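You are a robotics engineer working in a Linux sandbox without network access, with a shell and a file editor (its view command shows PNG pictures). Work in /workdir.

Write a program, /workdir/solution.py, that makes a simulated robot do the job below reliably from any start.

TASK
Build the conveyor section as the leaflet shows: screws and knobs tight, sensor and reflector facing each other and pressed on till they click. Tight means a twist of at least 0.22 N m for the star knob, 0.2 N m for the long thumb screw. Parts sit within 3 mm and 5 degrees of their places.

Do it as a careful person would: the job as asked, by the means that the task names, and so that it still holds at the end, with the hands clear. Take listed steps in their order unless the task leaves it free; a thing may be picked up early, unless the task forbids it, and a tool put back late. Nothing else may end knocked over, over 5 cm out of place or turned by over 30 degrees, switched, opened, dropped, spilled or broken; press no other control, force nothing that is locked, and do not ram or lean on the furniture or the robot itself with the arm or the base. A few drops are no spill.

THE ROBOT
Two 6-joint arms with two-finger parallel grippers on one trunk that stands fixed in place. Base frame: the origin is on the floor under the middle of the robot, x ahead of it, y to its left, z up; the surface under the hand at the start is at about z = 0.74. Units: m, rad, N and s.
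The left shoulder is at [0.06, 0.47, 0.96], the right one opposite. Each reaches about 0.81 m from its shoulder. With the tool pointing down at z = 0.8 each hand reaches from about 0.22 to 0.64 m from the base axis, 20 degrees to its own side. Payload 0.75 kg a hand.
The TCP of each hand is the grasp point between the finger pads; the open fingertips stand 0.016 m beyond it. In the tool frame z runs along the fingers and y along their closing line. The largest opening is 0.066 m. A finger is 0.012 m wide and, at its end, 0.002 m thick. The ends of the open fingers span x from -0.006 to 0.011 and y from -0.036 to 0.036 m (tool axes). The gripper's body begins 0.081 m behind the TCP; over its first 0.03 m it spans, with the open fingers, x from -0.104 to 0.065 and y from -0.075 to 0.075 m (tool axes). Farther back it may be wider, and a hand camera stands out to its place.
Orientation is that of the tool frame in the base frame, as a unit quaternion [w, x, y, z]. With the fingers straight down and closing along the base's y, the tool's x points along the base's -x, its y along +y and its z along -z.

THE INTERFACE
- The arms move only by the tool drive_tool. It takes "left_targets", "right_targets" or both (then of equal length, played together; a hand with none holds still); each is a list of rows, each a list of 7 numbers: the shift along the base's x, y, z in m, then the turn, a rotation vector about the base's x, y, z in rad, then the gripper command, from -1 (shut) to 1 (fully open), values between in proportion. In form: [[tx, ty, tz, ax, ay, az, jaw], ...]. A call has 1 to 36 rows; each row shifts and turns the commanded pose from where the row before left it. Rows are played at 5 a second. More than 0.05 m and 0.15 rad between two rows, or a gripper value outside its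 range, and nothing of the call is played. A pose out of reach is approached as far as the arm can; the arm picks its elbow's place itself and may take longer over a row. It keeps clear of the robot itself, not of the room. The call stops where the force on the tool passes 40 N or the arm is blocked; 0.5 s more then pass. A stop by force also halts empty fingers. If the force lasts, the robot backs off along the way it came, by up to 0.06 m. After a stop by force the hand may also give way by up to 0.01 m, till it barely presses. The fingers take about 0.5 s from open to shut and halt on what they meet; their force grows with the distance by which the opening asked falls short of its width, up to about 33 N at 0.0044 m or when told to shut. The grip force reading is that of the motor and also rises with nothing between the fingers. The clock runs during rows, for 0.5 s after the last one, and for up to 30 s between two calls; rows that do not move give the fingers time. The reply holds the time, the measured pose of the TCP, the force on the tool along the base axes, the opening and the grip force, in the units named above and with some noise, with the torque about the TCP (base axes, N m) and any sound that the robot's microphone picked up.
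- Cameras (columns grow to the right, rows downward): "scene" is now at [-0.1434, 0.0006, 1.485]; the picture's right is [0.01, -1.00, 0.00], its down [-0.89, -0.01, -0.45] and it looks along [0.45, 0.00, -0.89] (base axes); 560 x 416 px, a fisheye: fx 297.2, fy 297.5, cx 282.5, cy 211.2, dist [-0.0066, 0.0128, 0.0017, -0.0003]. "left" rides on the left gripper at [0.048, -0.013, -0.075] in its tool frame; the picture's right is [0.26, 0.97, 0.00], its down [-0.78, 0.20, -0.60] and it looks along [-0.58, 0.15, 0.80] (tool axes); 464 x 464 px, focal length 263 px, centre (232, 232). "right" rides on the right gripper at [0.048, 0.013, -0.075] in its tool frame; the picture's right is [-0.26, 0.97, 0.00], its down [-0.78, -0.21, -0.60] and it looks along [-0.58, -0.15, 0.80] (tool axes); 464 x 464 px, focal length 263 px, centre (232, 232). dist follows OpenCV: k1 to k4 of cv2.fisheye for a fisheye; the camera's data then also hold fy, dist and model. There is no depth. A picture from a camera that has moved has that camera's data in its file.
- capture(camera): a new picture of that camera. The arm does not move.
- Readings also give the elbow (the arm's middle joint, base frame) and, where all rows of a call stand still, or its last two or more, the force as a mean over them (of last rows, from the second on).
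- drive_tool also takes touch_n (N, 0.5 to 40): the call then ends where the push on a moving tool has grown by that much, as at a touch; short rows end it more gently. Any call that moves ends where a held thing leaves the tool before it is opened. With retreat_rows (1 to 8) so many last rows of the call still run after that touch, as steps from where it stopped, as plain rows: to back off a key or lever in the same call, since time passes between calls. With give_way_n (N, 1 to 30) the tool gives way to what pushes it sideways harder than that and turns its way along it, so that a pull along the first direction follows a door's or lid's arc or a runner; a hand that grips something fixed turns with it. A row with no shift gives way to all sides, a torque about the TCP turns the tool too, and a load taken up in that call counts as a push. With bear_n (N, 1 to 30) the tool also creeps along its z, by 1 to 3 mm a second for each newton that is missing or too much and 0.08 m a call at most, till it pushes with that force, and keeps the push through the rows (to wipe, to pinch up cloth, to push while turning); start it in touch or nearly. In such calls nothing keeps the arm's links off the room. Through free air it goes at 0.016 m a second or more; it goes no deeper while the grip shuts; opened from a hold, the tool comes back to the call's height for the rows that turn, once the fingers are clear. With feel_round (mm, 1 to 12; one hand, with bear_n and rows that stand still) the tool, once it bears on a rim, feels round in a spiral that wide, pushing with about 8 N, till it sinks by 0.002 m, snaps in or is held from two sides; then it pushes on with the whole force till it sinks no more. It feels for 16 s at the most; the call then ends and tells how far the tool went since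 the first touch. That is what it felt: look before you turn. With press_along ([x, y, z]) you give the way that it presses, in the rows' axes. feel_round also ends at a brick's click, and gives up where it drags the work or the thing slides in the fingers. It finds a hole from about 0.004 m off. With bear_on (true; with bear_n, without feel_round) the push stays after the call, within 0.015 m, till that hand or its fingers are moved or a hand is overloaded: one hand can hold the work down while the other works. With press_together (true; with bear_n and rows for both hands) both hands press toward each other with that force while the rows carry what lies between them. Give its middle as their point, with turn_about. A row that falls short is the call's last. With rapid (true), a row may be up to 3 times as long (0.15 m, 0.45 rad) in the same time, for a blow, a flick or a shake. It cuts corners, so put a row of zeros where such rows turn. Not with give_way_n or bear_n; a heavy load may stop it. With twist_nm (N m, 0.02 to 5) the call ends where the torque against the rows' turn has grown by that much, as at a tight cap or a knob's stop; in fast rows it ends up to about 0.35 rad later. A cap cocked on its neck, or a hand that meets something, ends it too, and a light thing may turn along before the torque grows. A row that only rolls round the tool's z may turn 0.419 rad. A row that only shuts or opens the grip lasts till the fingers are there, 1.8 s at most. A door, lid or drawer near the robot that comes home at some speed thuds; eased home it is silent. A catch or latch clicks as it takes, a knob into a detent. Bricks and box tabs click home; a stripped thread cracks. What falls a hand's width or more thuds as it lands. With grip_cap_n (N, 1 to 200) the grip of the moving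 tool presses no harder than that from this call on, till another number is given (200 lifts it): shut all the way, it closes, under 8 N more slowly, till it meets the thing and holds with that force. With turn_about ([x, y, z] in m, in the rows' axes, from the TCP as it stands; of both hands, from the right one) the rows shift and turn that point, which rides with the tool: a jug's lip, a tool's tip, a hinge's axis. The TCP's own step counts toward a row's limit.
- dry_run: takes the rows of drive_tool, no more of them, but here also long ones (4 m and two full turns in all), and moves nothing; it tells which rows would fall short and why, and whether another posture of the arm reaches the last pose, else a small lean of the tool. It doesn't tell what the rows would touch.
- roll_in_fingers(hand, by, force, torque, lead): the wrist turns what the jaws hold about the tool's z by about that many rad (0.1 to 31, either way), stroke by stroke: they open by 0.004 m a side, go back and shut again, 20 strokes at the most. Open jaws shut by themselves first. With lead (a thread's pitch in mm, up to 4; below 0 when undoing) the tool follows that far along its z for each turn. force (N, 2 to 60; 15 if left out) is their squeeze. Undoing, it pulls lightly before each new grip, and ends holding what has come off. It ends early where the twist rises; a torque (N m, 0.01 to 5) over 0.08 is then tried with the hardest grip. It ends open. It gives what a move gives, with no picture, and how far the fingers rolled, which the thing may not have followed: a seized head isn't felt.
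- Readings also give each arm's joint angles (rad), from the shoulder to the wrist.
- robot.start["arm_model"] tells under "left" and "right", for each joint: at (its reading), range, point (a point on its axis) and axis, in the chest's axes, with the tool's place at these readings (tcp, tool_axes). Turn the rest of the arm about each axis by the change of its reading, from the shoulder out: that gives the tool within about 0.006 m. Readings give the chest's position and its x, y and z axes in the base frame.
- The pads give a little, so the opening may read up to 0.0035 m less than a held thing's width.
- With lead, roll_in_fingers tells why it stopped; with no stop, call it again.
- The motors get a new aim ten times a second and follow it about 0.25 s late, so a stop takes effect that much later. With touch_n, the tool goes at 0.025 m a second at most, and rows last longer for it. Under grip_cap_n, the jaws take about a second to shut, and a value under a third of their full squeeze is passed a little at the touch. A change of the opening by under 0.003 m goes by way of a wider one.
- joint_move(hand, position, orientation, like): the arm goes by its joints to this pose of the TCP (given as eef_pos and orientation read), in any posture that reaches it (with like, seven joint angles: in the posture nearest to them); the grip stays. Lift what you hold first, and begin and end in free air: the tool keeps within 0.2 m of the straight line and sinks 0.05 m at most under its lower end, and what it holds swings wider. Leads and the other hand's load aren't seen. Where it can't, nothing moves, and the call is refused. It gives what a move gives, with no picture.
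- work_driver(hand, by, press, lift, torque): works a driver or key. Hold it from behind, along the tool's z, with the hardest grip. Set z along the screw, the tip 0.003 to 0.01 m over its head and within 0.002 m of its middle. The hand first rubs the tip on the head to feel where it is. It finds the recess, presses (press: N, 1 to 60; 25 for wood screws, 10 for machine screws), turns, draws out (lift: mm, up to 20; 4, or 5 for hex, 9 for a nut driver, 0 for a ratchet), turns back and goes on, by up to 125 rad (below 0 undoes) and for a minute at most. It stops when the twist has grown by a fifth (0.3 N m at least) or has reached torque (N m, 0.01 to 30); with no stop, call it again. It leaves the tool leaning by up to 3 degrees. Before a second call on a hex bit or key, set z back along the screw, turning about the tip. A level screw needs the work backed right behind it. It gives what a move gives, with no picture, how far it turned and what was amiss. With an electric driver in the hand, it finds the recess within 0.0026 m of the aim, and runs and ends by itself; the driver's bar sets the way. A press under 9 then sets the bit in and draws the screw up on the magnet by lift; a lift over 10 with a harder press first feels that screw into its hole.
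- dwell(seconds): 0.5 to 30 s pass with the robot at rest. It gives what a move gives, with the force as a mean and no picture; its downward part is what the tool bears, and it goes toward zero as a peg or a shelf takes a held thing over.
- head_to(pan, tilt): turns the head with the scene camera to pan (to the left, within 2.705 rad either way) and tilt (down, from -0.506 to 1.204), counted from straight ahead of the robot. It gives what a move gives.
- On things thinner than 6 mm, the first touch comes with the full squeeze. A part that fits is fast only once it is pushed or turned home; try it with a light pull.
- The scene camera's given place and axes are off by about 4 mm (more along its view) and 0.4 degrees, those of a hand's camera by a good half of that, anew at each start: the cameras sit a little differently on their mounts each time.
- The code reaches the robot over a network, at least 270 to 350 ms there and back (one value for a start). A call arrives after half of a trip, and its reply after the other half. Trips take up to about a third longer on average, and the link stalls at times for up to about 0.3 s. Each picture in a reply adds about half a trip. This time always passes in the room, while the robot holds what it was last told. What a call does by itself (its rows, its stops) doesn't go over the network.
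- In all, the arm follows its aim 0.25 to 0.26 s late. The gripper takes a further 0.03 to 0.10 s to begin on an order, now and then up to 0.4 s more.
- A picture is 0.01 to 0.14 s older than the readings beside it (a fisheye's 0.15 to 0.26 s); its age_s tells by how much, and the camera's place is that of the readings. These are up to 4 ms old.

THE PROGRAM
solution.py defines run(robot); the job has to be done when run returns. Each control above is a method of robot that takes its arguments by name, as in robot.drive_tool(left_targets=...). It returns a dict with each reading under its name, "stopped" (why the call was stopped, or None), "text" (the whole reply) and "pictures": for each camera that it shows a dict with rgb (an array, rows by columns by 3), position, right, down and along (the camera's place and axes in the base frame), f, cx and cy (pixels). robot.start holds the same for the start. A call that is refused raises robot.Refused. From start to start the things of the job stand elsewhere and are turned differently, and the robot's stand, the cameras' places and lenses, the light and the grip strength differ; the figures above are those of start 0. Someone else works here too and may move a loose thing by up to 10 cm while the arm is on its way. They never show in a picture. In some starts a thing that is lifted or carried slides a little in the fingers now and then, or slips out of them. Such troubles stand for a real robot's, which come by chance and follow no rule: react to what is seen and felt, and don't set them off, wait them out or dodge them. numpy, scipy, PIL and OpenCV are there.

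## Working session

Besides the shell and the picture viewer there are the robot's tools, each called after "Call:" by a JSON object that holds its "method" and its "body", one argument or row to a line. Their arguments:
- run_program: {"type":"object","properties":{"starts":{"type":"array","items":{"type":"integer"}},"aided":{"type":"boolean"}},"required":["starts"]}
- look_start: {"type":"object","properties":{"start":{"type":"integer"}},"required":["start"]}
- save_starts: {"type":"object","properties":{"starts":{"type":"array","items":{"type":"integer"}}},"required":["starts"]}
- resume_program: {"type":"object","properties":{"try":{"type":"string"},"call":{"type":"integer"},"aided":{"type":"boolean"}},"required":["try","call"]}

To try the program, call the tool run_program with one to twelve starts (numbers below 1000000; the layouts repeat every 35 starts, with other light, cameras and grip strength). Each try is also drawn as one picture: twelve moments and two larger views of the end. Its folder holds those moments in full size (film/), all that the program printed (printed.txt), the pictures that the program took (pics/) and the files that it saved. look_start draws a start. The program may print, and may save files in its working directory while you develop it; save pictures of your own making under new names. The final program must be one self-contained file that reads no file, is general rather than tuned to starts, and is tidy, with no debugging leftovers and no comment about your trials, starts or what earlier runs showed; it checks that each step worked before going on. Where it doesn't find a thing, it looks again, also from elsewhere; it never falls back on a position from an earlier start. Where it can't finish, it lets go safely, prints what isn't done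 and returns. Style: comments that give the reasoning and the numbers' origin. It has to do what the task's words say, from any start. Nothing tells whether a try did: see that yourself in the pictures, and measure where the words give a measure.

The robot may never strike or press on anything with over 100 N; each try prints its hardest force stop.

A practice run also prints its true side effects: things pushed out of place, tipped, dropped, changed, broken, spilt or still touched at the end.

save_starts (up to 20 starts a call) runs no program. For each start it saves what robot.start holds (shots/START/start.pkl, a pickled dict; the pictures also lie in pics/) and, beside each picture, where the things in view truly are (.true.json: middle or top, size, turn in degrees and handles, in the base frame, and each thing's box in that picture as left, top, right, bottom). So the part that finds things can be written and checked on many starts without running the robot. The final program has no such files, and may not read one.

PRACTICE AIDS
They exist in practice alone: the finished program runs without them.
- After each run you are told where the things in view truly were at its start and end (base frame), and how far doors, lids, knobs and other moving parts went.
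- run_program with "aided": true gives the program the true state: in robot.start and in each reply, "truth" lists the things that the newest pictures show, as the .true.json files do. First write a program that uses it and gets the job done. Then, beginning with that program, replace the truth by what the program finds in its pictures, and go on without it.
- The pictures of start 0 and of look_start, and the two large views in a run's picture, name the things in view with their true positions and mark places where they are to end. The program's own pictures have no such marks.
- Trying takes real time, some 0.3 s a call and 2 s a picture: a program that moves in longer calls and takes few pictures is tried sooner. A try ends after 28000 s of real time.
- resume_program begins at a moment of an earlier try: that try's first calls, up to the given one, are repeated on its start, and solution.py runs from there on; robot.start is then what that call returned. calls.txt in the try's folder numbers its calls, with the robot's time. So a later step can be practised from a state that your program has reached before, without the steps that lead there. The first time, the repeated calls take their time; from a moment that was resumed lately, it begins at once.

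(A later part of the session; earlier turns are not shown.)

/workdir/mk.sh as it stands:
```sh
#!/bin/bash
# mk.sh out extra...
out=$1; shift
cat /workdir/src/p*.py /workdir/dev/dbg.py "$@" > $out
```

```bash
cd /workdir; cat src/p7_hands.py; cat dev/dbg.py
```

```text
# ---------------------------------------------------------------- picking and placing

# approach: the tool's pose in the frame of the part as it lies; opening: of the fingers as they come down.
Plan = namedtuple("Plan", "cost arm grasp approach opening")


def strain(arm, T):
    """How awkward a tool pose is for the arm, or None if it cannot take it."""
    reach = arm.stretch(T)
    if not 0.22 < reach < 0.598:
        return None
    q = inverse(arm.shoulder, T)
    if (q < JOINT_LOW + 0.15).any() or (q > JOINT_HIGH - 0.15).any() or abs(q[3]) > 1.9 or q[4] < 0.25:
        return None
    return (angle_between(T[:3, 2], -EZ) / 0.6) ** 2 + (max(reach - 0.57, 0) / 0.025) ** 2 + (q[5] / 4) ** 2


def easiest(arm, options, solids, limit=np.inf):
    """Of options (tool pose, opening, cost) the easiest that the hand can come down to, as (cost, index), or None."""
    ranked = []
    for k, (T, _, extra) in enumerate(options):
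        low = strain(arm, T)
        high = None if low is None else strain(arm, raised(T, 0.035))
        if high is not None:
            ranked.append((max(low, high) + extra, k))
    best = None
    for cost, k in sorted(ranked):
        if cost < limit:
            T, opening, _ = options[k]
            room = hand_clearance(T, opening, solids)
            if room > 1.5 * MM:
                room = min([room] + [hand_clearance(raised(T, up), opening, solids) for up in (0.012, 0.025, 0.04)])
            cost += max(0.0, 1 - room / 0.005)
            if room > 1.5 * MM and cost < limit:
                limit, best = cost, (cost, k)
    return best


def approaches(kind, T, grasp):
    """The ways to come at a lying part for a grasp, as options for easiest()."""
    opening = grasp.width + SPARE
    if kind is ROLLER:
        T = pose(rot(EZ * heading(T)), T[:3, 3])
    if kind in (ROLLER, SCREW):
        return [(S @ grasp.tool, opening, 0) for S in spins(T, EX if kind is ROLLER else EZ, range(-36, 37, 6))]
    if kind is KNOB:
        return [(S @ grasp.tool, opening, 0) for S in spins(T, EZ, range(0, 360, 24))]
    # Far out the hand may have to come at a part askew; the closing fingers then swivel it on the table.
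    skews = {STOP: (0, -20, 20, -40, 40), RAIL: (0,)}.get(kind, (0, -22, 22))
    pads = carry(T @ grasp.tool, PAD)
    return [(swivelled(T @ grasp.tool, pads, EZ * skew * DEG), opening + abs(skew) * 0.5 * MM, abs(skew) / 10) for skew in skews]


class Hands(Bench):
    """The picking up, carrying and setting down of parts."""

    def plan(self, thing, start, goal, arms, upright=False):
        """The easiest way to take a part from one pose to another in one grip, or None."""
        solids, goals, best = self.solids(thing), thing.kind.alike(goal), None
        for arm, grasp in product(arms, sorted(thing.kind.grasps, key=lambda g: abs(g.lean))):
            if upright and grasp.lean:
                continue
            limit = (best.cost if best else np.inf) - grasp.cost
            options = approaches(thing.kind, start, grasp)
            first = easiest(arm, options, solids, limit)
            last = first and easiest(arm, [(G @ grasp.tool, grasp.width + SPARE, 0) for G in goals], solids, limit - first[0])
            if last:
                T, opening, _ = options[first[1]]
                best = Plan(first[0] + last[0] + grasp.cost, arm, grasp, inv(start) @ T, opening)
        return best

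    def pick(self, thing, plan):
        arm, grasp = plan.arm, plan.grasp
        self.use(arm)
        arm.set_jaws(plan.opening)
        top = carry(thing.T, thing.shape.skin)[:, 2].max()
        rise = top + 0.008 - carry(thing.T @ plan.approach, hand_points(round(plan.opening / MM))[0])[:, 2].min()
        self.go(arm, raised(thing.T @ plan.approach, rise))
        if not self.locate(self.look(arm, thing), thing, 0.003, [0]):
            self.lose(thing)
        goal = thing.T @ plan.approach
        arm.settle(raised(goal, rise))
        if arm.move(goal, speed=0.05):
            raise Trouble(f"the fingers met something on the way down to the {thing.name}")
        arm.settle(goal, 1.5 * MM, 1)
        held = inv(arm.tool()) @ goal @ inv(grasp.tool)
        held[1, 3] -= carry(held @ grasp.tool, PAD)[1]  # the pads centre it
        reading = arm.grip(0)
        say("  grip %.1f of %.1f" % (reading / MM, grasp.width / MM), mmdeg(gap(arm.tool(), goal)))
        if abs(reading + 0.0015 - grasp.width) > 0.005:
            raise Trouble(f"the grip on the {thing.name} closed to {reading / MM:.0f} mm")
        arm.thing, arm.held, arm.gripped, arm.grip_width = thing, held, held, reading
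        thing.origin, thing.origin_seat, thing.seat = thing.T, thing.seat, None
        arm.move(raised(arm.tool(), 0.02), speed=0.05)
        self.see_held(arm)

    def see_held(self, arm):
        """Measures how a part sits in the fingers. It stays centred between the pads, but can slide and swing."""
        thing = arm.thing
        if not arm.holds():
            raise Trouble(f"the {thing.name} slipped out of the fingers")
        view = self.look(arm, thing)
        axes, pads, expected = view.tool[:3, :3], carry(view.tool, PAD), view.tool @ arm.gripped
        lever = np.eye(6)
        lever[:3, 3:] = -np.cross(np.eye(3), expected[:3, 3] - pads).T
        tight, loose = (lever.T @ spread(shift, turn, axes) @ lever for shift, turn in
                        (((1, 0.5, 0.4), (0.3, 0.5, 1)), ((4, 0.5, 4), (0.3, 8, 1))))
        found = max((fit(view, thing.shape, T, tight, reaches=(10, 7, 5, 3, 2, 1.5, 1.5))
                     for T in spins(expected, EZ, range(0, 72, 9) if thing.kind is KNOB else [0])), key=lambda f: f.score)
        steps = np.arange(-10, 10.1, 1.25) * MM
        slides = np.array([axes @ (x, 0, z) for x in steps for z in steps + 0.004])
        starts = []
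        for swing in np.arange(-18, 18.1, 1.5) * DEG:
            T = swivelled(found.T, pads, axes[:, 1] * swing)
            points, tangents = view.edges(thing.shape, T)
            if len(points) >= 12:
                some = slice(None, None, 1 + len(points) // 120)
                scores = view.agreement(points[some] + slides[:, None], tangents[some])
                starts.append((scores.max(), shifted(T, slides[np.argmax(scores)])))
        slid = max((fit(view, thing.shape, T, loose, reaches=(4, 3, 2, 1.5, 1.5))
                    for _, T in sorted(starts, key=lambda s: -s[0])[:4]), key=lambda f: f.score, default=Fit(None))
        thing.T = expected
        say("   slid? %.2f %.2f" % (found.score, slid.score), slid.count, slid.count and mmdeg(gap(inv(view.tool) @ slid.T, arm.gripped)))
        if slid.score > found.score + 0.12 and slid.count > 0.7 * found.count:
            found, arm.gripped = slid, inv(view.tool) @ slid.T
        self.rig.note("held " + thing.name, view, found, thing)
        if found.score > 0.4 * arm.keenness:
            thing.T = found.T
        arm.held = inv(view.tool) @ thing.T
        view.screens = view.screens + [(thing.shape, thing.T)]
        return view

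    def best_goal(self, arm, goal):
        """Of the poses that come to the same as the goal, the one that is easiest for the held part."""
        goals = arm.thing.kind.alike(goal)
        options = [(G @ inv(arm.held), arm.grip_width + SPARE, 0) for G in goals]
        choice = easiest(arm, options, self.solids(arm.thing)) or easiest(arm, options, [])
        if not choice:
            raise Trouble(f"the {arm.thing.name} cannot be brought there as it now sits in the fingers")
        return goals[choice[1]]

    def let_go(self, arm, back=0.04 * EZ):
        """Takes the load off the arm first, or it would spring as the fingers open."""
        arm.reset_aim()
        arm.grip(arm.grip_width + SPARE)
        arm.thing = None
        arm.move(shifted(arm.tool(), back), speed=0.06, free=False)
        arm.reset_aim()

    def set_down(self, arm, goal, on_frame=False):
        thing, goal = arm.thing, self.best_goal(arm, goal)
        self.go(arm, raised(goal @ inv(arm.held), 0.012))
        self.see_held(arm)
        arm.settle(raised(goal @ inv(arm.held), 0.006), 1.2 * MM, 2)
        arm.move(raised(goal @ inv(arm.held), -0.003), speed=0.03, free=False)
        say("  set down", mmdeg(gap(arm.tool() @ arm.held, goal)))
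        thing.T = shifted(goal, gap(arm.tool() @ arm.held, goal)[:3] * (1, 1, 0))
        thing.T = righted(thing.kind, thing.T)
        thing.seat = inv(self.rig.frame) @ thing.T if on_frame else None
        self.let_go(arm)

    def shift(self, thing, places, onward=lambda T: True):
        """Moves a part to the first of these places (cost, pose) that it can be taken to and on from."""
        tried = []
        for _, T in sorted(places, key=lambda p: p[0]):
            if len(tried) < 40 and all(norm(gap(T, other) * (1, 1, 1, 0, 0, 0.08)) > 0.035 for other in tried):
                tried.append(T)
                plan = self.plan(thing, thing.T, T, self.arms)
                if plan and onward(T):
                    say("shift", thing.name, T[:3, 3], "%.0f" % (heading(T) / DEG), plan.arm.side, "%.2f" % plan.cost, len(tried))
                    self.pick(thing, plan)
                    return self.set_down(plan.arm, T, on_frame=T[2, 3] > TABLE + 0.03)
        raise Trouble(f"no place was found to put the {thing.name} down")

    def fetch(self, thing, seat, upright=False):
        """Gets a part into a hand that can bring it to its seat, if need be by way of a place in between."""
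        goal = self.rig.frame @ seat
        self.inspect(thing)
        plan = self.plan(thing, thing.T, goal, self.arms, upright)
        if plan is None or plan.cost > 6:
            places = [(0, self.rig.frame @ rail.seat @ at(x, 0, 22)) for rail in self.things for x in (-50, 50)
                      if thing.kind is KNOB and rail.kind is RAIL and rail.seat is not None]
            places += self.free_places(thing.kind, swept([self.rig.frame], 0.02))
            ends = [self.nearest_arm(point).shoulder[:2] for point in (thing.centre, goal[:3, 3])]
            places = [(cost + max(norm(T[:2, 3] - ends[0]), norm(T[:2, 3] - ends[1]) + 0.08 * upright, 0.42)
                       + 0.1 * norm(T[:2, 3] - goal[:2, 3]), T) for cost, T in places]
            limit = plan.cost - 1 if plan else np.inf
            self.shift(thing, places, lambda T: getattr(self.plan(thing, T, goal, self.arms, upright), "cost", limit) < limit)
            self.inspect(thing, self.nearest_arm(goal[:3, 3]))
            plan = self.plan(thing, thing.T, goal, self.arms, upright)
            if plan is None:
                raise Trouble(f"neither hand can bring the {thing.name} to its place")
        say("plan", thing.name, plan.arm.side, "%.2f" % plan.cost, plan.grasp.lean, "%.0f" % (plan.opening / MM))
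        self.pick(thing, plan)
        return plan.arm

    def recover(self):
        """After a trouble: puts back what is still held, and gets the hand open and clear."""
        arm = self.busy
        if arm is None:
            return
        thing = arm.thing
        arm.reset_aim()
        if arm.holds():
            arm.move(raised(arm.tool(), 0.04), speed=0.06, free=False)
            arm.reset_aim()
            if thing.origin_seat is not None:
                thing.origin = self.rig.frame @ thing.origin_seat
            return self.set_down(arm, thing.origin, thing.origin_seat is not None)
        fell = arm.tool()
        arm.grip_width = max(arm.width(), arm.grip_width)
        self.let_go(arm)
        if thing:
            self.things.remove(thing)
            self.take_stock(self.look_at(KNOB, flat(*fell[:2, 3]), 0.36))


def righted(kind, T):
    """The same pose of a round part, turned about its axis to the way it is taken to lie."""
    if kind in (ROLLER, SCREW):
        return max(spins(T, EX if kind is ROLLER else EZ, range(0, 360, 2)), key=lambda S: S[2, :3] @ kind.rest[2, :3])
    return T


def swept(poses, margin):
    """The cells that the frame covers at any of these poses."""
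    cells = np.zeros(GRID.shape[:2], bool)
    for T in poses:
        cells |= (np.abs((GRID - T[:2, 3]) @ T[:2, :2]) < FRAME.bounds[1][:2] + margin).all(2)
    return cells

# ======== development only
import pickle, os, time
np.set_printoptions(precision=2, suppress=True, linewidth=170)
LOGF=open('log.txt','w') if os.getcwd()!='/workdir' else None
def say(*a):
    s=' '.join(str(x) for x in a)
    if LOGF: LOGF.write(s+'\n'); LOGF.flush()
    else: print(s)
def mmdeg(d): return np.round(np.r_[d[:3]*1000,np.degrees(d[3:])],1)
def draw(view,items,sc=2,blind=True):
    im=cv2.resize(np.ascontiguousarray(view.rgb[...,::-1]),None,fx=sc,fy=sc,interpolation=cv2.INTER_CUBIC)
    if blind:
        cs,_=cv2.findContours(cv2.resize(view.blind,None,fx=sc,fy=sc,interpolation=cv2.INTER_NEAREST),cv2.RETR_LIST,cv2.CHAIN_APPROX_SIMPLE); cv2.drawContours(im,cs,-1,(255,0,255),1)
    for (shape,T),col in zip(items,[(0,0,255),(0,255,0),(255,128,0),(0,255,255)]*9):
        for p in view.pixels(view.edges(shape,T)[0]): cv2.circle(im,tuple(np.round((p+0.5)*sc-0.5).astype(int).tolist()),1,col,-1)
    return im
def truth(rd,name): return [t for t in rd['truth'] if t['name']==name]
def keep(view,**kw):
    d=dict(rgb=view.rgb,T=view.T.copy(),focal=view.focal,centre=view.centre,fisheye=view.fisheye,blind=view.blind.copy(),**{k:getattr(view,k) for k in ('told_joints','side','width','tool') if hasattr(view,k)}); d.update(kw); return d
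def unkeep(d):
    T=d['T']; v=View(dict(rgb=d['rgb'],f=d['focal'][0],fy=d['focal'][1],cx=d['centre'][0]+.5,cy=d['centre'][1]+.5,dist=d['fisheye'],right=T[:3,0],down=T[:3,1],along=T[:3,2],position=T[:3,3]))
    v.blind=d['blind'].copy()
    for k in ('told_joints','side','width','tool'):
        if k in d: setattr(v,k,d[k])
    return v
SAVE=[]; NPIC=[0]
def note(self,what,view,found,thing):
    ref=self.frame if thing is None else thing.T; shape=FRAME if thing is None else thing.shape; NPIC[0]+=1
    say('%6.1f'%self.last['t'],'p%d'%NPIC[0],what,getattr(view,'side','scene'),'score %.2f n %d'%(found.score,found.count),None if found.T is None else mmdeg(gap(found.T,ref)))
    if LOGF:
        os.makedirs('v',exist_ok=True)
        cv2.imwrite('v/%03d.jpg'%NPIC[0],draw(view,[(shape,ref if found.T is None else found.T)]),[1,88])
        pickle.dump(keep(view,what=what,found=found.T,ref=ref,rgb=cv2.imencode('.png',view.rgb)[1],blind=cv2.imencode('.png',view.blind)[1],screens=[(SHAPES.index(s),T) for s,T in view.screens]),open('v/%03d.pkl'%NPIC[0],'wb'))
Rig.note=note
KINDS=[v for v in list(globals().values()) if isinstance(v,Kind)]; SHAPES=[FRAME]+[k.shape for k in KINDS]
def loadv(f):
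    d=pickle.load(open(f,'rb')); d['rgb']=cv2.imdecode(d['rgb'],-1); d['blind']=cv2.imdecode(d['blind'],-1); v=unkeep(d); v.screens=[(SHAPES[i],T) for i,T in d['screens']]; return v,d
class Counted:
    def __init__(s,robot,n=0): s.r=robot; s.n=n; s.start=robot.start; s.Refused=robot.Refused
    def __getattr__(s,name):
        def f(**kw):
            s.n+=1
            o=getattr(s.r,name)(**kw)
            if name!='capture':
                with open('replies.txt','a') as g: g.write('#%d %s %s\n%s\n'%(s.n,name,{k:(v if 'targets' not in k else len(v)) for k,v in kw.items()},o['text']))
            return o
        return f
class Pk(pickle.Pickler):
    def persistent_id(s,o):
        if isinstance(o,Counted): return ('robot',0)
        if isinstance(o,Kind): return ('kind',o.name)
        if isinstance(o,Shape) and any(o is x for x in SHAPES): return ('shape',[k.name for k in KINDS if k.shape is o][0] if o is not FRAME else 'frame')
        if isinstance(o,type) and o.__name__ in globals() and globals()[o.__name__] is o and o.__module__ not in('builtins',) and 'scipy' not in o.__module__ and 'functools' not in o.__module__: return ('class',o.__name__)
def checkpoint(job,tag=''):
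    n=job.rig.robot.n
    with open('ck%d.pkl'%n,'wb') as f: Pk(f).dump(job)
    say('== checkpoint',n,tag,'t=%.0f'%job.rig.last['t'])
def restore(path,robot):
    class Up(pickle.Unpickler):
        def persistent_load(s,p):
            K={k.name:k for k in KINDS}
            return robot if p[0]=='robot' else K[p[1]] if p[0]=='kind' else globals()[p[1]] if p[0]=='class' else FRAME if p[1]=='frame' else K[p[1]].shape
    return Up(open(path,'rb')).load()
NAMES={'short steel roller':ROLLER,'guide rail':RAIL,'end stop':STOP,'long thumb screw':SCREW,'star knob':KNOB,'light sensor':SENSOR,'reflector':REFLECTOR}
def truth_things(tr):
    out=[]
    for t in tr:
        if t['name'] in NAMES:
            k=NAMES[t['name']]; T=k.lying(*t['centre'][:2],t['yaw']*DEG)
            if k is ROLLER: T[2,3]=t['centre'][2]
            out.append(Thing(k,T))
    return out
```

```bash
cd /workdir; cat src/p8_job.py
```

```text
# ---------------------------------------------------------------- the job

# seat: the part's pose on the frame, as in the leaflet. entry: how far above it the part first meets its hole's rim.
Place = namedtuple("Place", "name kind seat entry")
PITCH = 1.25 * MM  # both threads are M8
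STROKE = 2.85  # the wrist turns from minus to plus this angle
UPRIGHT_REACH = 0.582
RAIL_TOP = WALL_TOP + 22


def leaflet_places(far):
    """All places in the leaflet's order. far is the sign of the frame's y on the side away from the robot."""
    across = rot(EZ * 90 * DEG)
    sides = ((far, "far"), (-far, "near"))
    places = [Place(f"roller {k + 1}", ROLLER, at(x, 0, AXLE_Z, across), 0.0143) for k, x in enumerate(SLOTS)]
    places += [Place("end stop", STOP, at(HOLE_X, 0, PLATE_TOP), 0)]
    places += [Place(f"{name} thumb screw", SCREW, at(HOLE_X, m * HOLE_Y, PLATE_TOP), 0.008) for m, name in sides]
    places += [Place(f"{name} rail", RAIL, at(STUD, m * WALL_Y, WALL_TOP), 0.034) for m, name in sides]
    places += [Place(f"{name} star knob", KNOB, at(STUD, m * WALL_Y, STUD_TOP - 1.5), 0.0015) for m, name in sides]
    eyes = {-1: Place("light sensor", SENSOR, at(SENSOR_PIN, -WALL_Y, RAIL_TOP, across), 0.012),
            1: Place("reflector", REFLECTOR, at(SENSOR_PIN, WALL_Y, RAIL_TOP, across.T), 0.012)}
    return places + [eyes[m] for m, _ in sides]


def dragged(F, site, step):
    """The frame's poses while a point of it is drawn by step over the table. It turns about its centre of
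    friction, 20 mm toward the end plate, like a body whose feet are 0.15 m from there (fitted to trial pulls)."""
    poses = [F]
    for _ in range(5):
        centre = carry(F, (0.02, 0, 0))
        n = np.cross(EZ, carry(F, site) - centre)
        slide = step / 5 - n * (n @ step / 5) / (0.15 ** 2 + n @ n)
        F = shifted(swivelled(F, centre, EZ * (n @ slide) / 0.15 ** 2), slide)
        poses.append(F)
    return poses


class Job(Hands):
    def __init__(self, robot):
        super().__init__(Rig(robot))
        self.places, self.fitted, self.tight = [], {}, set()  # fitted and tight go by the places' names

    # -- step 1: the frame

    def awkwardness(self, F, owners):
        """What a pose of the frame costs in handovers, and how far the screws and knobs are beyond an upright hand."""
        points = carry(F, [place.seat[:3, 3] for place in self.places])[:, :2]
        reach = np.array([np.linalg.norm(points - arm.shoulder[:2], axis=1) for arm in self.arms])
        own = reach[owners, np.arange(len(points))]
        turned = np.array([place.kind in (SCREW, KNOB) for place in self.places])
        limits = np.array([UPRIGHT_REACH if place.kind is KNOB else 0.68 for place in self.places])
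        return ramp(own - limits, -0.03, 0).sum(), reach.min(0)[turned].max() - UPRIGHT_REACH

    def plan_pull(self):
        """The pull that brings the screws and studs within reach of an upright hand with the least ado:
        (arm, grasp, the frame's poses on the way, the loose parts that have to go first)."""
        F, sight = self.rig.frame, self.overview()
        loose = [t for t in self.things if t.seat is None]
        sight.account_for([solid for solid in self.solids() if solid[0] is not ROLLER.shape], 4)
        taken = ~sight.bare & (sight.plan(sight.open, 0) > 0.5)
        fixed = GRID[grown(~grown(~taken, 1), 1) | ~sight.bench][::3]
        fixed = np.vstack([fixed] + [carry(t.T, t.shape.skin)[:, :2] for t in loose if t.kind in (BLOCK, LEAFLET)])
        fixed = fixed[(np.abs(fixed - F[:2, 3]) < (0.4, 0.45)).all(1)]
        fixed = fixed[(np.abs((fixed - F[:2, 3]) @ F[:2, :2]) > FRAME.bounds[1][:2] + 0.008).any(1)]
        skins = [(t, carry(t.T, t.shape.skin)[:, :2]) for t in loose if t.kind.grasps]

        def touches(poses, points, margin):
            return any((np.abs((points - T[:2, 3]) @ T[:2, :2]) < FRAME.bounds[1][:2] + margin).all(1).any() for T in poses)

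        owners = self.owners()
        wall = -WALL_Y * np.sign(F[0, 1])
        options = []
        for u, dx, dy in product((-123, -73, -23, 27, 77, 114), np.arange(-0.24, 0.03, 0.01), np.arange(-0.18, 0.181, 0.012)):
            site = np.array([u, wall, 48]) * MM
            poses = dragged(F, site, np.array([dx, dy, 0]))
            handovers, beyond = self.awkwardness(poses[-1], owners)
            askew = abs(wrap(2 * heading(poses[-1]) + math.pi)) / 2
            options.append((handovers + 200 * max(beyond + 0.012, 0) + 8 * math.hypot(dx, dy) + 6 * askew, site, poses))
        best = (np.inf,)
        for cost, site, poses in sorted(options, key=lambda o: o[0]):
            if cost > best[0]:
                break
            if touches(poses[1:], fixed, 0.007):
                continue
            in_way = [t for t, points in skins if touches(poses[1:], points, 0.008) or touches(poses[-1:], points, 0.015)]
            cost += 1.5 * len(in_way) + 1.5 * touches(poses[-1:], fixed, 0.018)
            for arm, yaw, lean in product(self.arms, (0, 180), range(-42, 43, 7)) if cost < best[0] else ():
                R = rot(EZ * yaw * DEG) @ DOWN @ rot(EY * lean * DEG)
                grasp = pose(R, site - R @ PAD)
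                strains = [strain(arm, raised(T @ grasp, up)) for T in (F, poses[-1]) for up in (0, 0.04)]
                if None not in strains and cost + 0.5 * max(strains) < best[0]:
                    solids = [(t.shape, t.T) for t in self.things if t not in in_way] + [(FRAME, F)]
                    if hand_clearance(F @ grasp, 0.04, solids) > 0.002:
                        best = (cost + 0.5 * max(strains), arm, grasp, poses, in_way)
        if len(best) == 1:
            raise Trouble("there is no room to bring the frame within reach")
        say("pull", "%.1f" % best[0], best[1].side, best[2][:3, 3], F[:2, 3], "to", best[3][-1][:2, 3], "%.0f" % (heading(best[3][-1]) / DEG), self.awkwardness(best[3][-1], owners), [t.name for t in best[4]])
        return best[1:]

    def owners(self):
        """For each place, the index of the arm on whose side its part lies. Rails can go to either side."""
        owners = []
        for place in self.places:
            ys = [t.centre[1] for t in self.things if t.kind is place.kind]
            owners.append(int(np.mean(ys) < 0) if ys and place.kind is not RAIL else 0)
        return owners

    def pull(self, arm, grasp, poses):
        self.use(arm)
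        arm.set_jaws(0.04)
        self.go(arm, raised(poses[0] @ grasp, 0.045))
        seen = self.sight_frame(self.look(arm))
        if seen is None:
            raise Trouble("the frame is no longer where it was")
        arm.settle(raised(seen @ grasp, 0.045), 0.002)
        stopped = arm.move(seen @ grasp, 0.06)
        if stopped or abs(arm.grip(0) - 0.021) > 0.005:
            raise Trouble("the fingers did not get hold of the frame's wall")
        arm.grip_width = arm.width()
        # The soft arm has to be aimed some 12 mm ahead to overcome the frame's friction.
        ahead = 0.012 * unit((poses[-1] @ grasp - poses[0] @ grasp)[:3, 3])
        stops = [poses[0] @ grasp] + [shifted(T @ grasp, ahead) for T in poses[1:]]
        path = [inverse(arm.shoulder, nudged(a, gap(b, a) * s)) for a, b in zip(stops, stops[1:]) for s in np.arange(1, 6) / 5]
        stopped = arm.follow(path + path[-1:] * 2, free=False)
        say("  pulled", stopped, mmdeg(gap(arm.tool(), poses[-1] @ grasp)), arm.reading("wrist_force"))
        reached = min(poses, key=lambda T: norm(gap(arm.tool(), T @ grasp)[:3]))
        self.rig.frame_moved(0.007, 0.04, shifted(reached, gap(arm.tool(), reached @ grasp)[:3] * (1, 1, 0)))
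        self.let_go(arm, 0.05 * EZ)
        self.check_frame()
        say("  frame", self.rig.frame[:2, 3], "%.1f" % (heading(self.rig.frame) / DEG), self.awkwardness(self.rig.frame, self.owners()))

    def bring_frame_near(self):
        """Screws and knobs can only be turned by an upright hand, which does not reach as far as the frame stands."""
        for _ in range(5):
            if self.awkwardness(self.rig.frame, self.owners())[1] < 0.006:
                return
            arm, grasp, poses, in_way = self.plan_pull()
            for thing in sorted(in_way, key=lambda t: t.centre[0]):
                self.inspect(thing)
                goal = poses[-1] @ next(p.seat for p in self.places if p.kind is thing.kind)
                shoulder = self.nearest_arm(goal[:3, 3]).shoulder[:2]
                self.shift(thing, [(cost + 3 * abs(np.clip(norm(T[:2, 3] - shoulder), 0.3, 0.48) - norm(T[:2, 3] - shoulder))
                                    + 0.3 * norm(T[:2, 3] - thing.centre[:2]), T)
                                   for cost, T in self.free_places(thing.kind, swept(poses, 0.03))])
            self.pull(arm, grasp, poses)
        raise Trouble("the frame could not be brought within reach")

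    # -- steps 2 to 7: what all parts have in common

    def align(self, arm, seat, rise):
        """Holds the part over its seat, seeing both in one picture. Gives the tool's pose for the part when seated."""
        self.go(arm, raised(self.rig.frame @ seat @ inv(arm.held), rise + 0.004))
        goal = None
        for k in range(3):
            view = self.see_held(arm)
            seen = self.sight_frame(view)
            if seen is None:
                self.rig.frame_moved(0.008, 0.03)
                seen = self.sight_frame(view)
            if seen is None:
                raise Trouble("the frame is no longer where it was")
            last, goal = goal, seen @ seat @ inv(arm.held)
            say("  align", mmdeg(gap(seen @ seat, arm.tool() @ arm.held)), "lean %.0f" % (angle_between(goal[:3, 2], -EZ) / DEG))
            arm.settle(raised(goal, rise + 0.002 * (k == 0)), 0.7 * MM, 2)
            if k and norm(gap(goal, last)[:3]) < 1.2 * MM:
                break
        return goal

    def landings(self, arm, goal, entry, count, exact=False):
        """Sets the held part down on its rim again and again, and yields the tool's offset from the goal each time.
        The joints stick, so it lands a millimetre or so off its aim and cannot be slid. The readings tell where it
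        landed, and the next aim is the likeliest spot that is left. With exact, stray landings are not yielded."""
        steps = np.arange(-4, 4.1, 0.25) * MM
        spots = np.stack(np.meshgrid(steps, steps), -1).reshape(-1, 2)
        odds, bias = np.exp(-0.5 * (spots ** 2).sum(1) / (1.2 * MM) ** 2), np.zeros(2)
        for k in range(count):
            aim = spots[np.argmax(odds)]
            target = shifted(goal, np.r_[aim + bias, entry])
            stopped = arm.follow([inverse(arm.shoulder, raised(target, z * MM)) for z in (4, 4, 2, 0, -2.5, -5)], free=False)
            if stopped or not arm.holds():
                raise Trouble(f"the {arm.thing.name} could not be set down ({stopped or 'it slipped'})")
            error = gap(arm.tool(), goal)[:3]
            say("   peck", k, aim / MM, mmdeg(gap(arm.tool(), goal)))
            bias += 0.4 * (aim - error[:2])
            if not exact or norm(aim - error[:2]) < (0.6 + 0.06 * k) * MM:
                yield error
                odds *= 1 - 0.85 * np.exp(-0.5 * ((spots - error[:2]) ** 2).sum(1) / (0.7 * MM) ** 2)

    def insert(self, arm, seat, entry):
        """Gets the held part into its holes and down on its seat. Gives the tool's pose there."""
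        for _ in range(3):
            goal = self.align(arm, seat, entry + 0.003)
            for error in self.landings(arm, goal, entry, 10):
                if error[2] < entry - 0.003:
                    goal = shifted(goal, error * (1, 1, 0))
                    arm.move(raised(goal, -0.003), 0.03, free=False)
                    say("  down", mmdeg(gap(arm.tool(), goal)), arm.reading("wrist_force"))
                    if gap(arm.tool(), goal)[2] < 0.003 and arm.holds():
                        return goal
                    break
            arm.move(raised(goal, entry + 0.006), 0.04, free=False)
            arm.reset_aim()
            self.rig.frame_moved(0.0015, 0.005)
        raise Trouble(f"the {arm.thing.name} would not go into its place")

    def see_seated(self, arm, thing, seat):
        """Measures a released part against the frame in one picture; gives its pose on the frame."""
        thing.seat = seat
        self.rig.frame_moved(0.001, 0.003)
        for attempt in range(2):
            view = self.look_at(thing.kind, self.rig.frame @ seat, 0.2, arm) if attempt else self.look(arm)
            seen = self.sight_frame(view)
            thing.T = (self.rig.frame if seen is None else seen) @ seat
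            found = max((fit(view, thing.shape, T, spread((2.5, 2.5, 1.5), (2, 2, 4)))
                         for T in spins(thing.T, EZ, range(0, 72, 9) if thing.kind is KNOB else [0])), key=lambda f: f.score)
            self.rig.note("seated " + thing.name, view, found, thing)
            if found.score > 0.5 * arm.keenness:
                return seat @ inv(thing.T) @ found.T
        self.lose(thing)

    def fit_part(self, place):
        if self.missing(place.kind) and not self.spare_parts(place.kind):
            self.seek([place.kind])
        spare = self.spare_parts(place.kind)
        if not spare:
            raise Trouble(f"no {place.kind.name} was found")
        thing = min(spare, key=lambda t: norm(t.centre - self.rig.frame[:3, 3]))
        arm = self.fetch(thing, place.seat, upright=place.kind is KNOB)
        seat = inv(self.rig.frame) @ self.best_goal(arm, self.rig.frame @ place.seat)
        {STOP: self.lay_stop, SCREW: self.stand_screw, KNOB: self.start_knob,
         SENSOR: self.press_on, REFLECTOR: self.press_on}.get(place.kind, self.drop_in)(arm, thing, seat, place.entry)
        self.fitted[place.name] = thing

    def spare_parts(self, kind):
        return [t for t in self.things if t.kind is kind and t not in self.fitted.values()]

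    # -- and what is their own

    def drop_in(self, arm, thing, seat, entry):
        """Rollers and rails."""
        self.insert(arm, seat, entry)
        self.let_go(arm)
        self.see_seated(arm, thing, seat)

    def lay_stop(self, arm, thing, seat, entry):
        """Nothing guides the stop, and the screws need its holes over the threads."""
        goal = self.align(arm, seat, 0.004)
        next(self.landings(arm, goal, entry, 14, exact=True), None)
        self.let_go(arm)
        thing.seat = self.see_seated(arm, thing, seat)
        thing.seat[2] = seat[2]
        off = max(norm((carry(thing.seat, hole) - carry(seat, hole))[:2]) for hole in np.outer((-1, 1), EY) * HOLE_Y * MM)
        say("  stop off %.1f" % (off / MM))
        thing.seat = flat(*thing.seat[:2, 3], heading(thing.seat), seat[2, 3])
        if off > 1.6 * MM:
            raise Trouble(f"the end stop came to lie {off / MM:.1f} mm off its holes")

    def stand_screw(self, arm, thing, seat, entry):
        """The screw stands in the stop's hole until it is gripped anew from above."""
        hole = carry(self.fitted["end stop"].seat, (0, seat[1, 3], 0))
        seat = pose(seat[:3, :3], (hole + seat[:3, 3]) / 2)
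        self.insert(arm, seat, entry)
        self.let_go(arm, -0.035 * arm.tool()[:3, 2])
        self.see_seated(arm, thing, seat)

    def start_knob(self, arm, thing, seat, entry):
        """The knob would fall off the stud, so it is held until a light pull shows that the thread has caught."""
        seat = min(spins(seat, EZ, range(0, 360, 4)),
                   key=lambda S: abs(inverse(arm.shoulder, self.rig.frame @ S @ inv(arm.held))[5] + STROKE - 0.1))
        for _ in range(2):
            goal = self.align(arm, seat, entry + 0.004)
            for error in self.landings(arm, goal, entry, 8, exact=True):
                stopped = arm.roll(STROKE, twist_nm=0.3)
                arm.reset_aim()
                low = arm.tool()
                arm.follow([inverse(arm.shoulder, raised(low, z * MM)) for z in (3, 6, 6)], free=False)
                say("   knob", stopped, mmdeg(gap(low, goal))[:3], "pull", mmdeg(gap(arm.tool(), low))[:3], arm.reading("wrist_force"), self.rig.heard.strip())
                caught = gap(arm.tool(), low)[2] < 2.5 * MM
                arm.reset_aim()
                if caught:
                    arm.grip(arm.grip_width + SPARE)
                    arm.thing, thing.seat = None, raised(seat, -PITCH)
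                    return
                arm.roll(inverse(arm.shoulder, goal)[5])
        raise Trouble("the star knob's thread would not catch")

    def press_on(self, arm, thing, seat, entry):
        """The sensor and the reflector. They are never pulled at, since a light pull takes them off again."""
        self.rig.heard = ""
        goal = self.insert(arm, seat, entry)
        for depth in (6, 10, 15):
            if "snap" not in self.rig.heard:
                arm.follow([inverse(arm.shoulder, raised(goal, -depth * MM))] * 2, free=False)
        if "snap" not in self.rig.heard:
            raise Trouble(f"the {thing.name} did not click")
        self.let_go(arm)
        turn = gap(self.see_seated(arm, thing, seat), seat)[5]
        say("  eye", self.rig.heard.split(), "%.1f" % (turn / DEG))
        if "pop" in self.rig.heard.rpartition("snap")[2] or abs(turn) > 4 * DEG:
            raise Trouble(f"the {thing.name} is not fast and square on its pin")

    def tighten(self, place):
        """Turns a screw or knob stroke by stroke until the twist is well over what the task asks."""
        thing = self.fitted[place.name]
        height, width, travel = (0.064, 0.025, 0.008) if thing.kind is SCREW else (0.0195, 0.035, 0.0085)
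        axis = self.rig.frame @ thing.seat
        arm = self.nearest_arm(axis[:3, 3])
        self.use(arm)

        def upright(z, turn):
            T = pose(rot(EZ * (arm.azimuth(axis[:3, 3]) - turn)) @ DOWN, np.r_[axis[:2, 3], z + height + PAD[2]])
            return T

        z, lowest = axis[2, 3], (self.rig.frame @ place.seat)[2, 3] - travel
        if norm(gap(arm.tool(), upright(z, 0))[:3]) > 0.01:
            arm.set_jaws(width + SPARE)
            self.go(arm, raised(upright(z, -STROKE), 0.03))
            axis = self.rig.frame @ self.see_seated(arm, thing, thing.seat)
            arm.settle(raised(upright(z, -STROKE), 0.03), 1.2 * MM, 2)
            arm.move(upright(z, -STROKE), 0.06)
        stops = 0
        for stroke in range(14):
            arm.grip(width + SPARE)
            arm.roll(-STROKE)
            arm.reset_aim()
            arm.settle(upright(z, -STROKE), 1.2 * MM, 2)
            reading, start, idle = arm.grip(0), arm.joints()[5], arm.twist()
            if abs(reading + 0.0015 - width) > 0.005:
                raise Trouble(f"the grip on the {thing.name} closed to {reading / MM:.0f} mm")
            arm.follow([inverse(arm.shoulder, raised(arm.tool(), -0.002))], free=False)
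            stopped = arm.roll(start + 0.6, 0.05, twist_nm=0.35) if stops else arm.roll(STROKE, twist_nm=0.3)
            turned = arm.joints()[5] - start
            z = max(z - PITCH * turned / (2 * math.pi), lowest)
            thing.seat[2, 3] = z - TABLE
            say("%6.1f stroke" % self.rig.last["t"], stroke, "w %.1f" % (reading / MM), "turned %.2f" % turned, idle, "%.2f" % arm.twist(), mmdeg(gap(arm.tool(), upright(z, 0)))[:3], arm.reading("wrist_force"), stopped and stopped[:40], self.rig.heard.strip())
            stops = stops + 1 if stopped else 0
            arm.reset_aim()
            if stops == 2:
                break
        arm.grip_width = width
        self.let_go(arm)
        if stops < 2:
            raise Trouble(f"the {thing.name} turns without getting tight")
        self.see_seated(arm, thing, thing.seat)
        self.tight.add(place.name)

    # -- the order of things

    def prepare(self):
        for arm in self.arms:
            arm.reset_aim()
            self.park(arm)
        self.find_frame()
        from_head = self.rig.frame
        for arm in self.arms:
            self.calibrate(arm)
        self.head_fix = self.rig.frame @ inv(from_head)
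        for thing in self.things:
            thing.T = self.head_fix @ thing.T
        self.places = leaflet_places(int(np.sign(self.rig.frame[0, 1])))
        self.seek(list(STOCK))

    def next_step(self):
        """The first thing in the leaflet's order that is not done: (its name, a method, its arguments), or None.
        Both screws are stood in their holes before either is tightened, while the stop can still shift."""
        if not self.places:
            return "finding the parts", self.prepare, ()
        self.fitted = {name: t for name, t in self.fitted.items() if t in self.things and t.seat is not None}
        for place in self.places:
            for earlier in self.places[:self.places.index(place)]:
                waits = earlier.kind is place.kind is SCREW and place.name not in self.fitted
                if earlier.kind in (SCREW, KNOB) and earlier.name not in self.tight and not waits:
                    return f"tightening the {earlier.name}", self.tighten, (earlier,)
            if place.name not in self.fitted:
                if self.awkwardness(self.rig.frame, self.owners())[1] > 0.012:
                    return "bringing the frame near", self.bring_frame_near, ()
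                return f"fitting the {place.name}", self.fit_part, (place,)
        return None

    def work(self):
        failures = {}
        while step := self.next_step():
            name, method, arguments = step
            checkpoint(self, name)
            try:
                method(*arguments)
            except Trouble as trouble:
                print(f"While {name}: {trouble}.")
                say("TROUBLE", name, trouble)
                failures[name] = failures.get(name, 0) + 1
                for _ in range(3):
                    try:
                        self.recover()
                        if "frame" in str(trouble) and self.places:
                            self.check_frame()
                        break
                    except Trouble as further:
                        print(f"Then: {further}.")
                        say("TROUBLE then", further)
                if failures[name] == 4:
                    break
        self.use(None)
        left = [p.name for p in self.places if p.name not in self.fitted or p.kind in (SCREW, KNOB) and p.name not in self.tight]
        print("The conveyor section is built." if self.places and not left else f"Not done: {', '.join(left) or 'anything'}.")


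def run(robot):
    robot = Counted(robot)
    Job(robot).work()
```

```bash
cd /workdir; ./mk.sh solution.py; python3 -c "import solution"
```

```text
(no output)
```

Call:
{"method": "run_program", "body": {
  "starts": [5,10]
}}

```text
start 5: the program crashed; ended at 152 s after 50 calls; force stops 0; side effects: none; picture: runs/024_start5/film.png
truly, at the start (base frame, m): conveyor frame middle [0.518, -0.087, 0.785], turned -98.0 degrees; short steel roller middle [0.43, 0.209, 0.762], turned -67.0 degrees; short steel roller middle [0.476, 0.229, 0.762], turned -67.0 degrees; short steel roller middle [0.522, 0.248, 0.762], turned -67.0 degrees; short steel roller middle [0.568, 0.268, 0.762], turned -67.0 degrees; short steel roller middle [0.614, 0.287, 0.762], turned -67.0 degrees; short steel roller middle [0.66, 0.307, 0.762], turned -67.0 degrees; guide rail middle [0.299, -0.095, 0.751], turned -86.0 degrees; guide rail middle [0.354, -0.016, 0.751], turned -88.0 degrees; end stop middle [0.595, -0.467, 0.762], turned 52.0 degrees; star knob middle [0.34, -0.521, 0.752], turned 130.0 degrees; star knob middle [0.462, -0.571, 0.752], turned -63.0 degrees; long thumb screw middle [0.343, -0.296, 0.749], turned 46.0 degrees; long thumb screw middle [0.557, -0.315, 0.75], turned 71.0 degrees; light sensor middle [0.304, -0.403, 0.76], turned 49.0 degrees; reflector middle [0.356, -0.193, 0.76], turned -69.0 degrees
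truly, at the end (base frame, m): conveyor frame middle [0.518, -0.087, 0.785], turned -98.0 degrees; short steel roller middle [0.43, 0.209, 0.762], turned -67.0 degrees; short steel roller middle [0.476, 0.229, 0.762], turned -67.0 degrees; short steel roller middle [0.522, 0.248, 0.762], turned -67.0 degrees; short steel roller middle [0.568, 0.268, 0.762], turned -67.0 degrees; short steel roller middle [0.614, 0.287, 0.762], turned -67.0 degrees; short steel roller middle [0.66, 0.307, 0.762], turned -67.0 degrees; guide rail middle [0.299, -0.095, 0.751], turned -86.0 degrees; guide rail middle [0.354, -0.016, 0.751], turned -88.0 degrees; end stop middle [0.595, -0.467, 0.762], turned 52.0 degrees; star knob middle [0.34, -0.521, 0.752], turned 130.0 degrees; star knob middle [0.462, -0.571, 0.752], turned -63.0 degrees; long thumb screw middle [0.343, -0.296, 0.749], turned 46.0 degrees; long thumb screw middle [0.557, -0.315, 0.75], turned 71.0 degrees; light sensor middle [0.304, -0.403, 0.76], turned 49.0 degrees; reflector middle [0.356, -0.193, 0.76], turned -69.0 degrees
Traceback (most recent call last):
  File "solution.py", line 2014, in run
    Job(robot).work()
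    ~~~~~~~~~~~~~~~^^
  File "solution.py", line 1991, in work
    method(*arguments)
    ~~~~~~^^^^^^^^^^^^
  File "solution.py", line 1966, in prepare
    self.seek(list(STOCK))
    ~~~~~~~~~^^^^^^^^^^^^^
  File "solution.py", line 1335, in seek
    self.take_stock(self.look_at(kind, guess, 0.24 + 0.4 * kind.shape.size))
    ~~~~~~~~~~~~~~~^^^^^^^^^^^^^^^^^^^^^^^^^^^^^^^^^^^^^^^^^^^^^^^^^^^^^^^^^
  File "solution.py", line 1309, in take_stock
    sight = Overview(view)
  File "solution.py", line 691, in __init__
    teal = central & (colour[..., 1] < np.percentile(colour[central][:, 1], 15) + 0.15) & (slope < 0.03)
                                       ~~~~~~~~~~~~~^^^^^^^^^^^^^^^^^^^^^^^^^^^
IndexError: index -1 is out of bounds for axis 0 with size 0

start 10: the program ran to its end; ended at 1261 s after 531 calls; force stops 0; side effects: none; picture: runs/024_start10/film.png
truly, at the start (base frame, m): conveyor frame middle [0.551, -0.052, 0.785], turned -88.0 degrees; short steel roller middle [0.348, 0.302, 0.762], turned -94.0 degrees; short steel roller middle [0.398, 0.299, 0.762], turned -94.0 degrees; short steel roller middle [0.448, 0.295, 0.762], turned -94.0 degrees; short steel roller middle [0.497, 0.292, 0.762], turned -94.0 degrees; short steel roller middle [0.547, 0.288, 0.762], turned -94.0 degrees; short steel roller middle [0.597, 0.284, 0.762], turned -94.0 degrees; guide rail middle [0.319, 0.001, 0.751], turned 92.0 degrees; guide rail middle [0.39, -0.034, 0.751], turned -90.0 degrees; end stop middle [0.535, -0.324, 0.762], turned -79.0 degrees; star knob middle [0.415, -0.271, 0.752], turned -143.0 degrees; star knob middle [0.728, -0.292, 0.752], turned -63.0 degrees; long thumb screw middle [0.299, -0.353, 0.747],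 turned 111.0 degrees; long thumb screw middle [0.684, -0.494, 0.75], turned -149.0 degrees; light sensor middle [0.332, -0.273, 0.76], turned -80.0 degrees; reflector middle [0.381, -0.364, 0.76], turned -135.0 degrees
truly, at the end (base frame, m): conveyor frame middle [0.487, -0.151, 0.785], turned -75.0 degrees; short steel roller middle [0.348, 0.302, 0.762], turned -94.0 degrees; short steel roller middle [0.398, 0.299, 0.762], turned -94.0 degrees; short steel roller middle [0.448, 0.295, 0.762], turned -94.0 degrees; short steel roller middle [0.497, 0.292, 0.762], turned -94.0 degrees; short steel roller middle [0.547, 0.288, 0.762], turned -94.0 degrees; short steel roller middle [0.597, 0.284, 0.762], turned -94.0 degrees; guide rail middle [0.319, 0.001, 0.751], turned 92.0 degrees; guide rail middle [0.436, -0.493, 0.751], turned 135.0 degrees; end stop middle [0.377, -0.538, 0.762], turned 45.0 degrees; star knob middle [0.524, -0.494, 0.752], turned 175.0 degrees; star knob middle [0.728, -0.292, 0.752], turned -63.0 degrees; long thumb screw middle [0.299, -0.353, 0.747], turned 111.0 degrees; long thumb screw middle [0.684, -0.494, 0.75], turned -149.0 degrees; light sensor middle [0.332, -0.273, 0.76], turned -80.0 degrees; reflector middle [0.381, -0.364, 0.76], turned -135.0 degrees
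While bringing the frame near: the frame could not be brought within reach.
While bringing the frame near: the frame could not be brought within reach.
While bringing the frame near: the frame could not be brought within reach.
While bringing the frame near: the frame could not be brought within reach.
Not done: roller 1, roller 2, roller 3, roller 4, roller 5, roller 6, end stop, far thumb screw, near thumb screw, far rail, near rail, far star knob, near star knob, reflector, light sensor.
```

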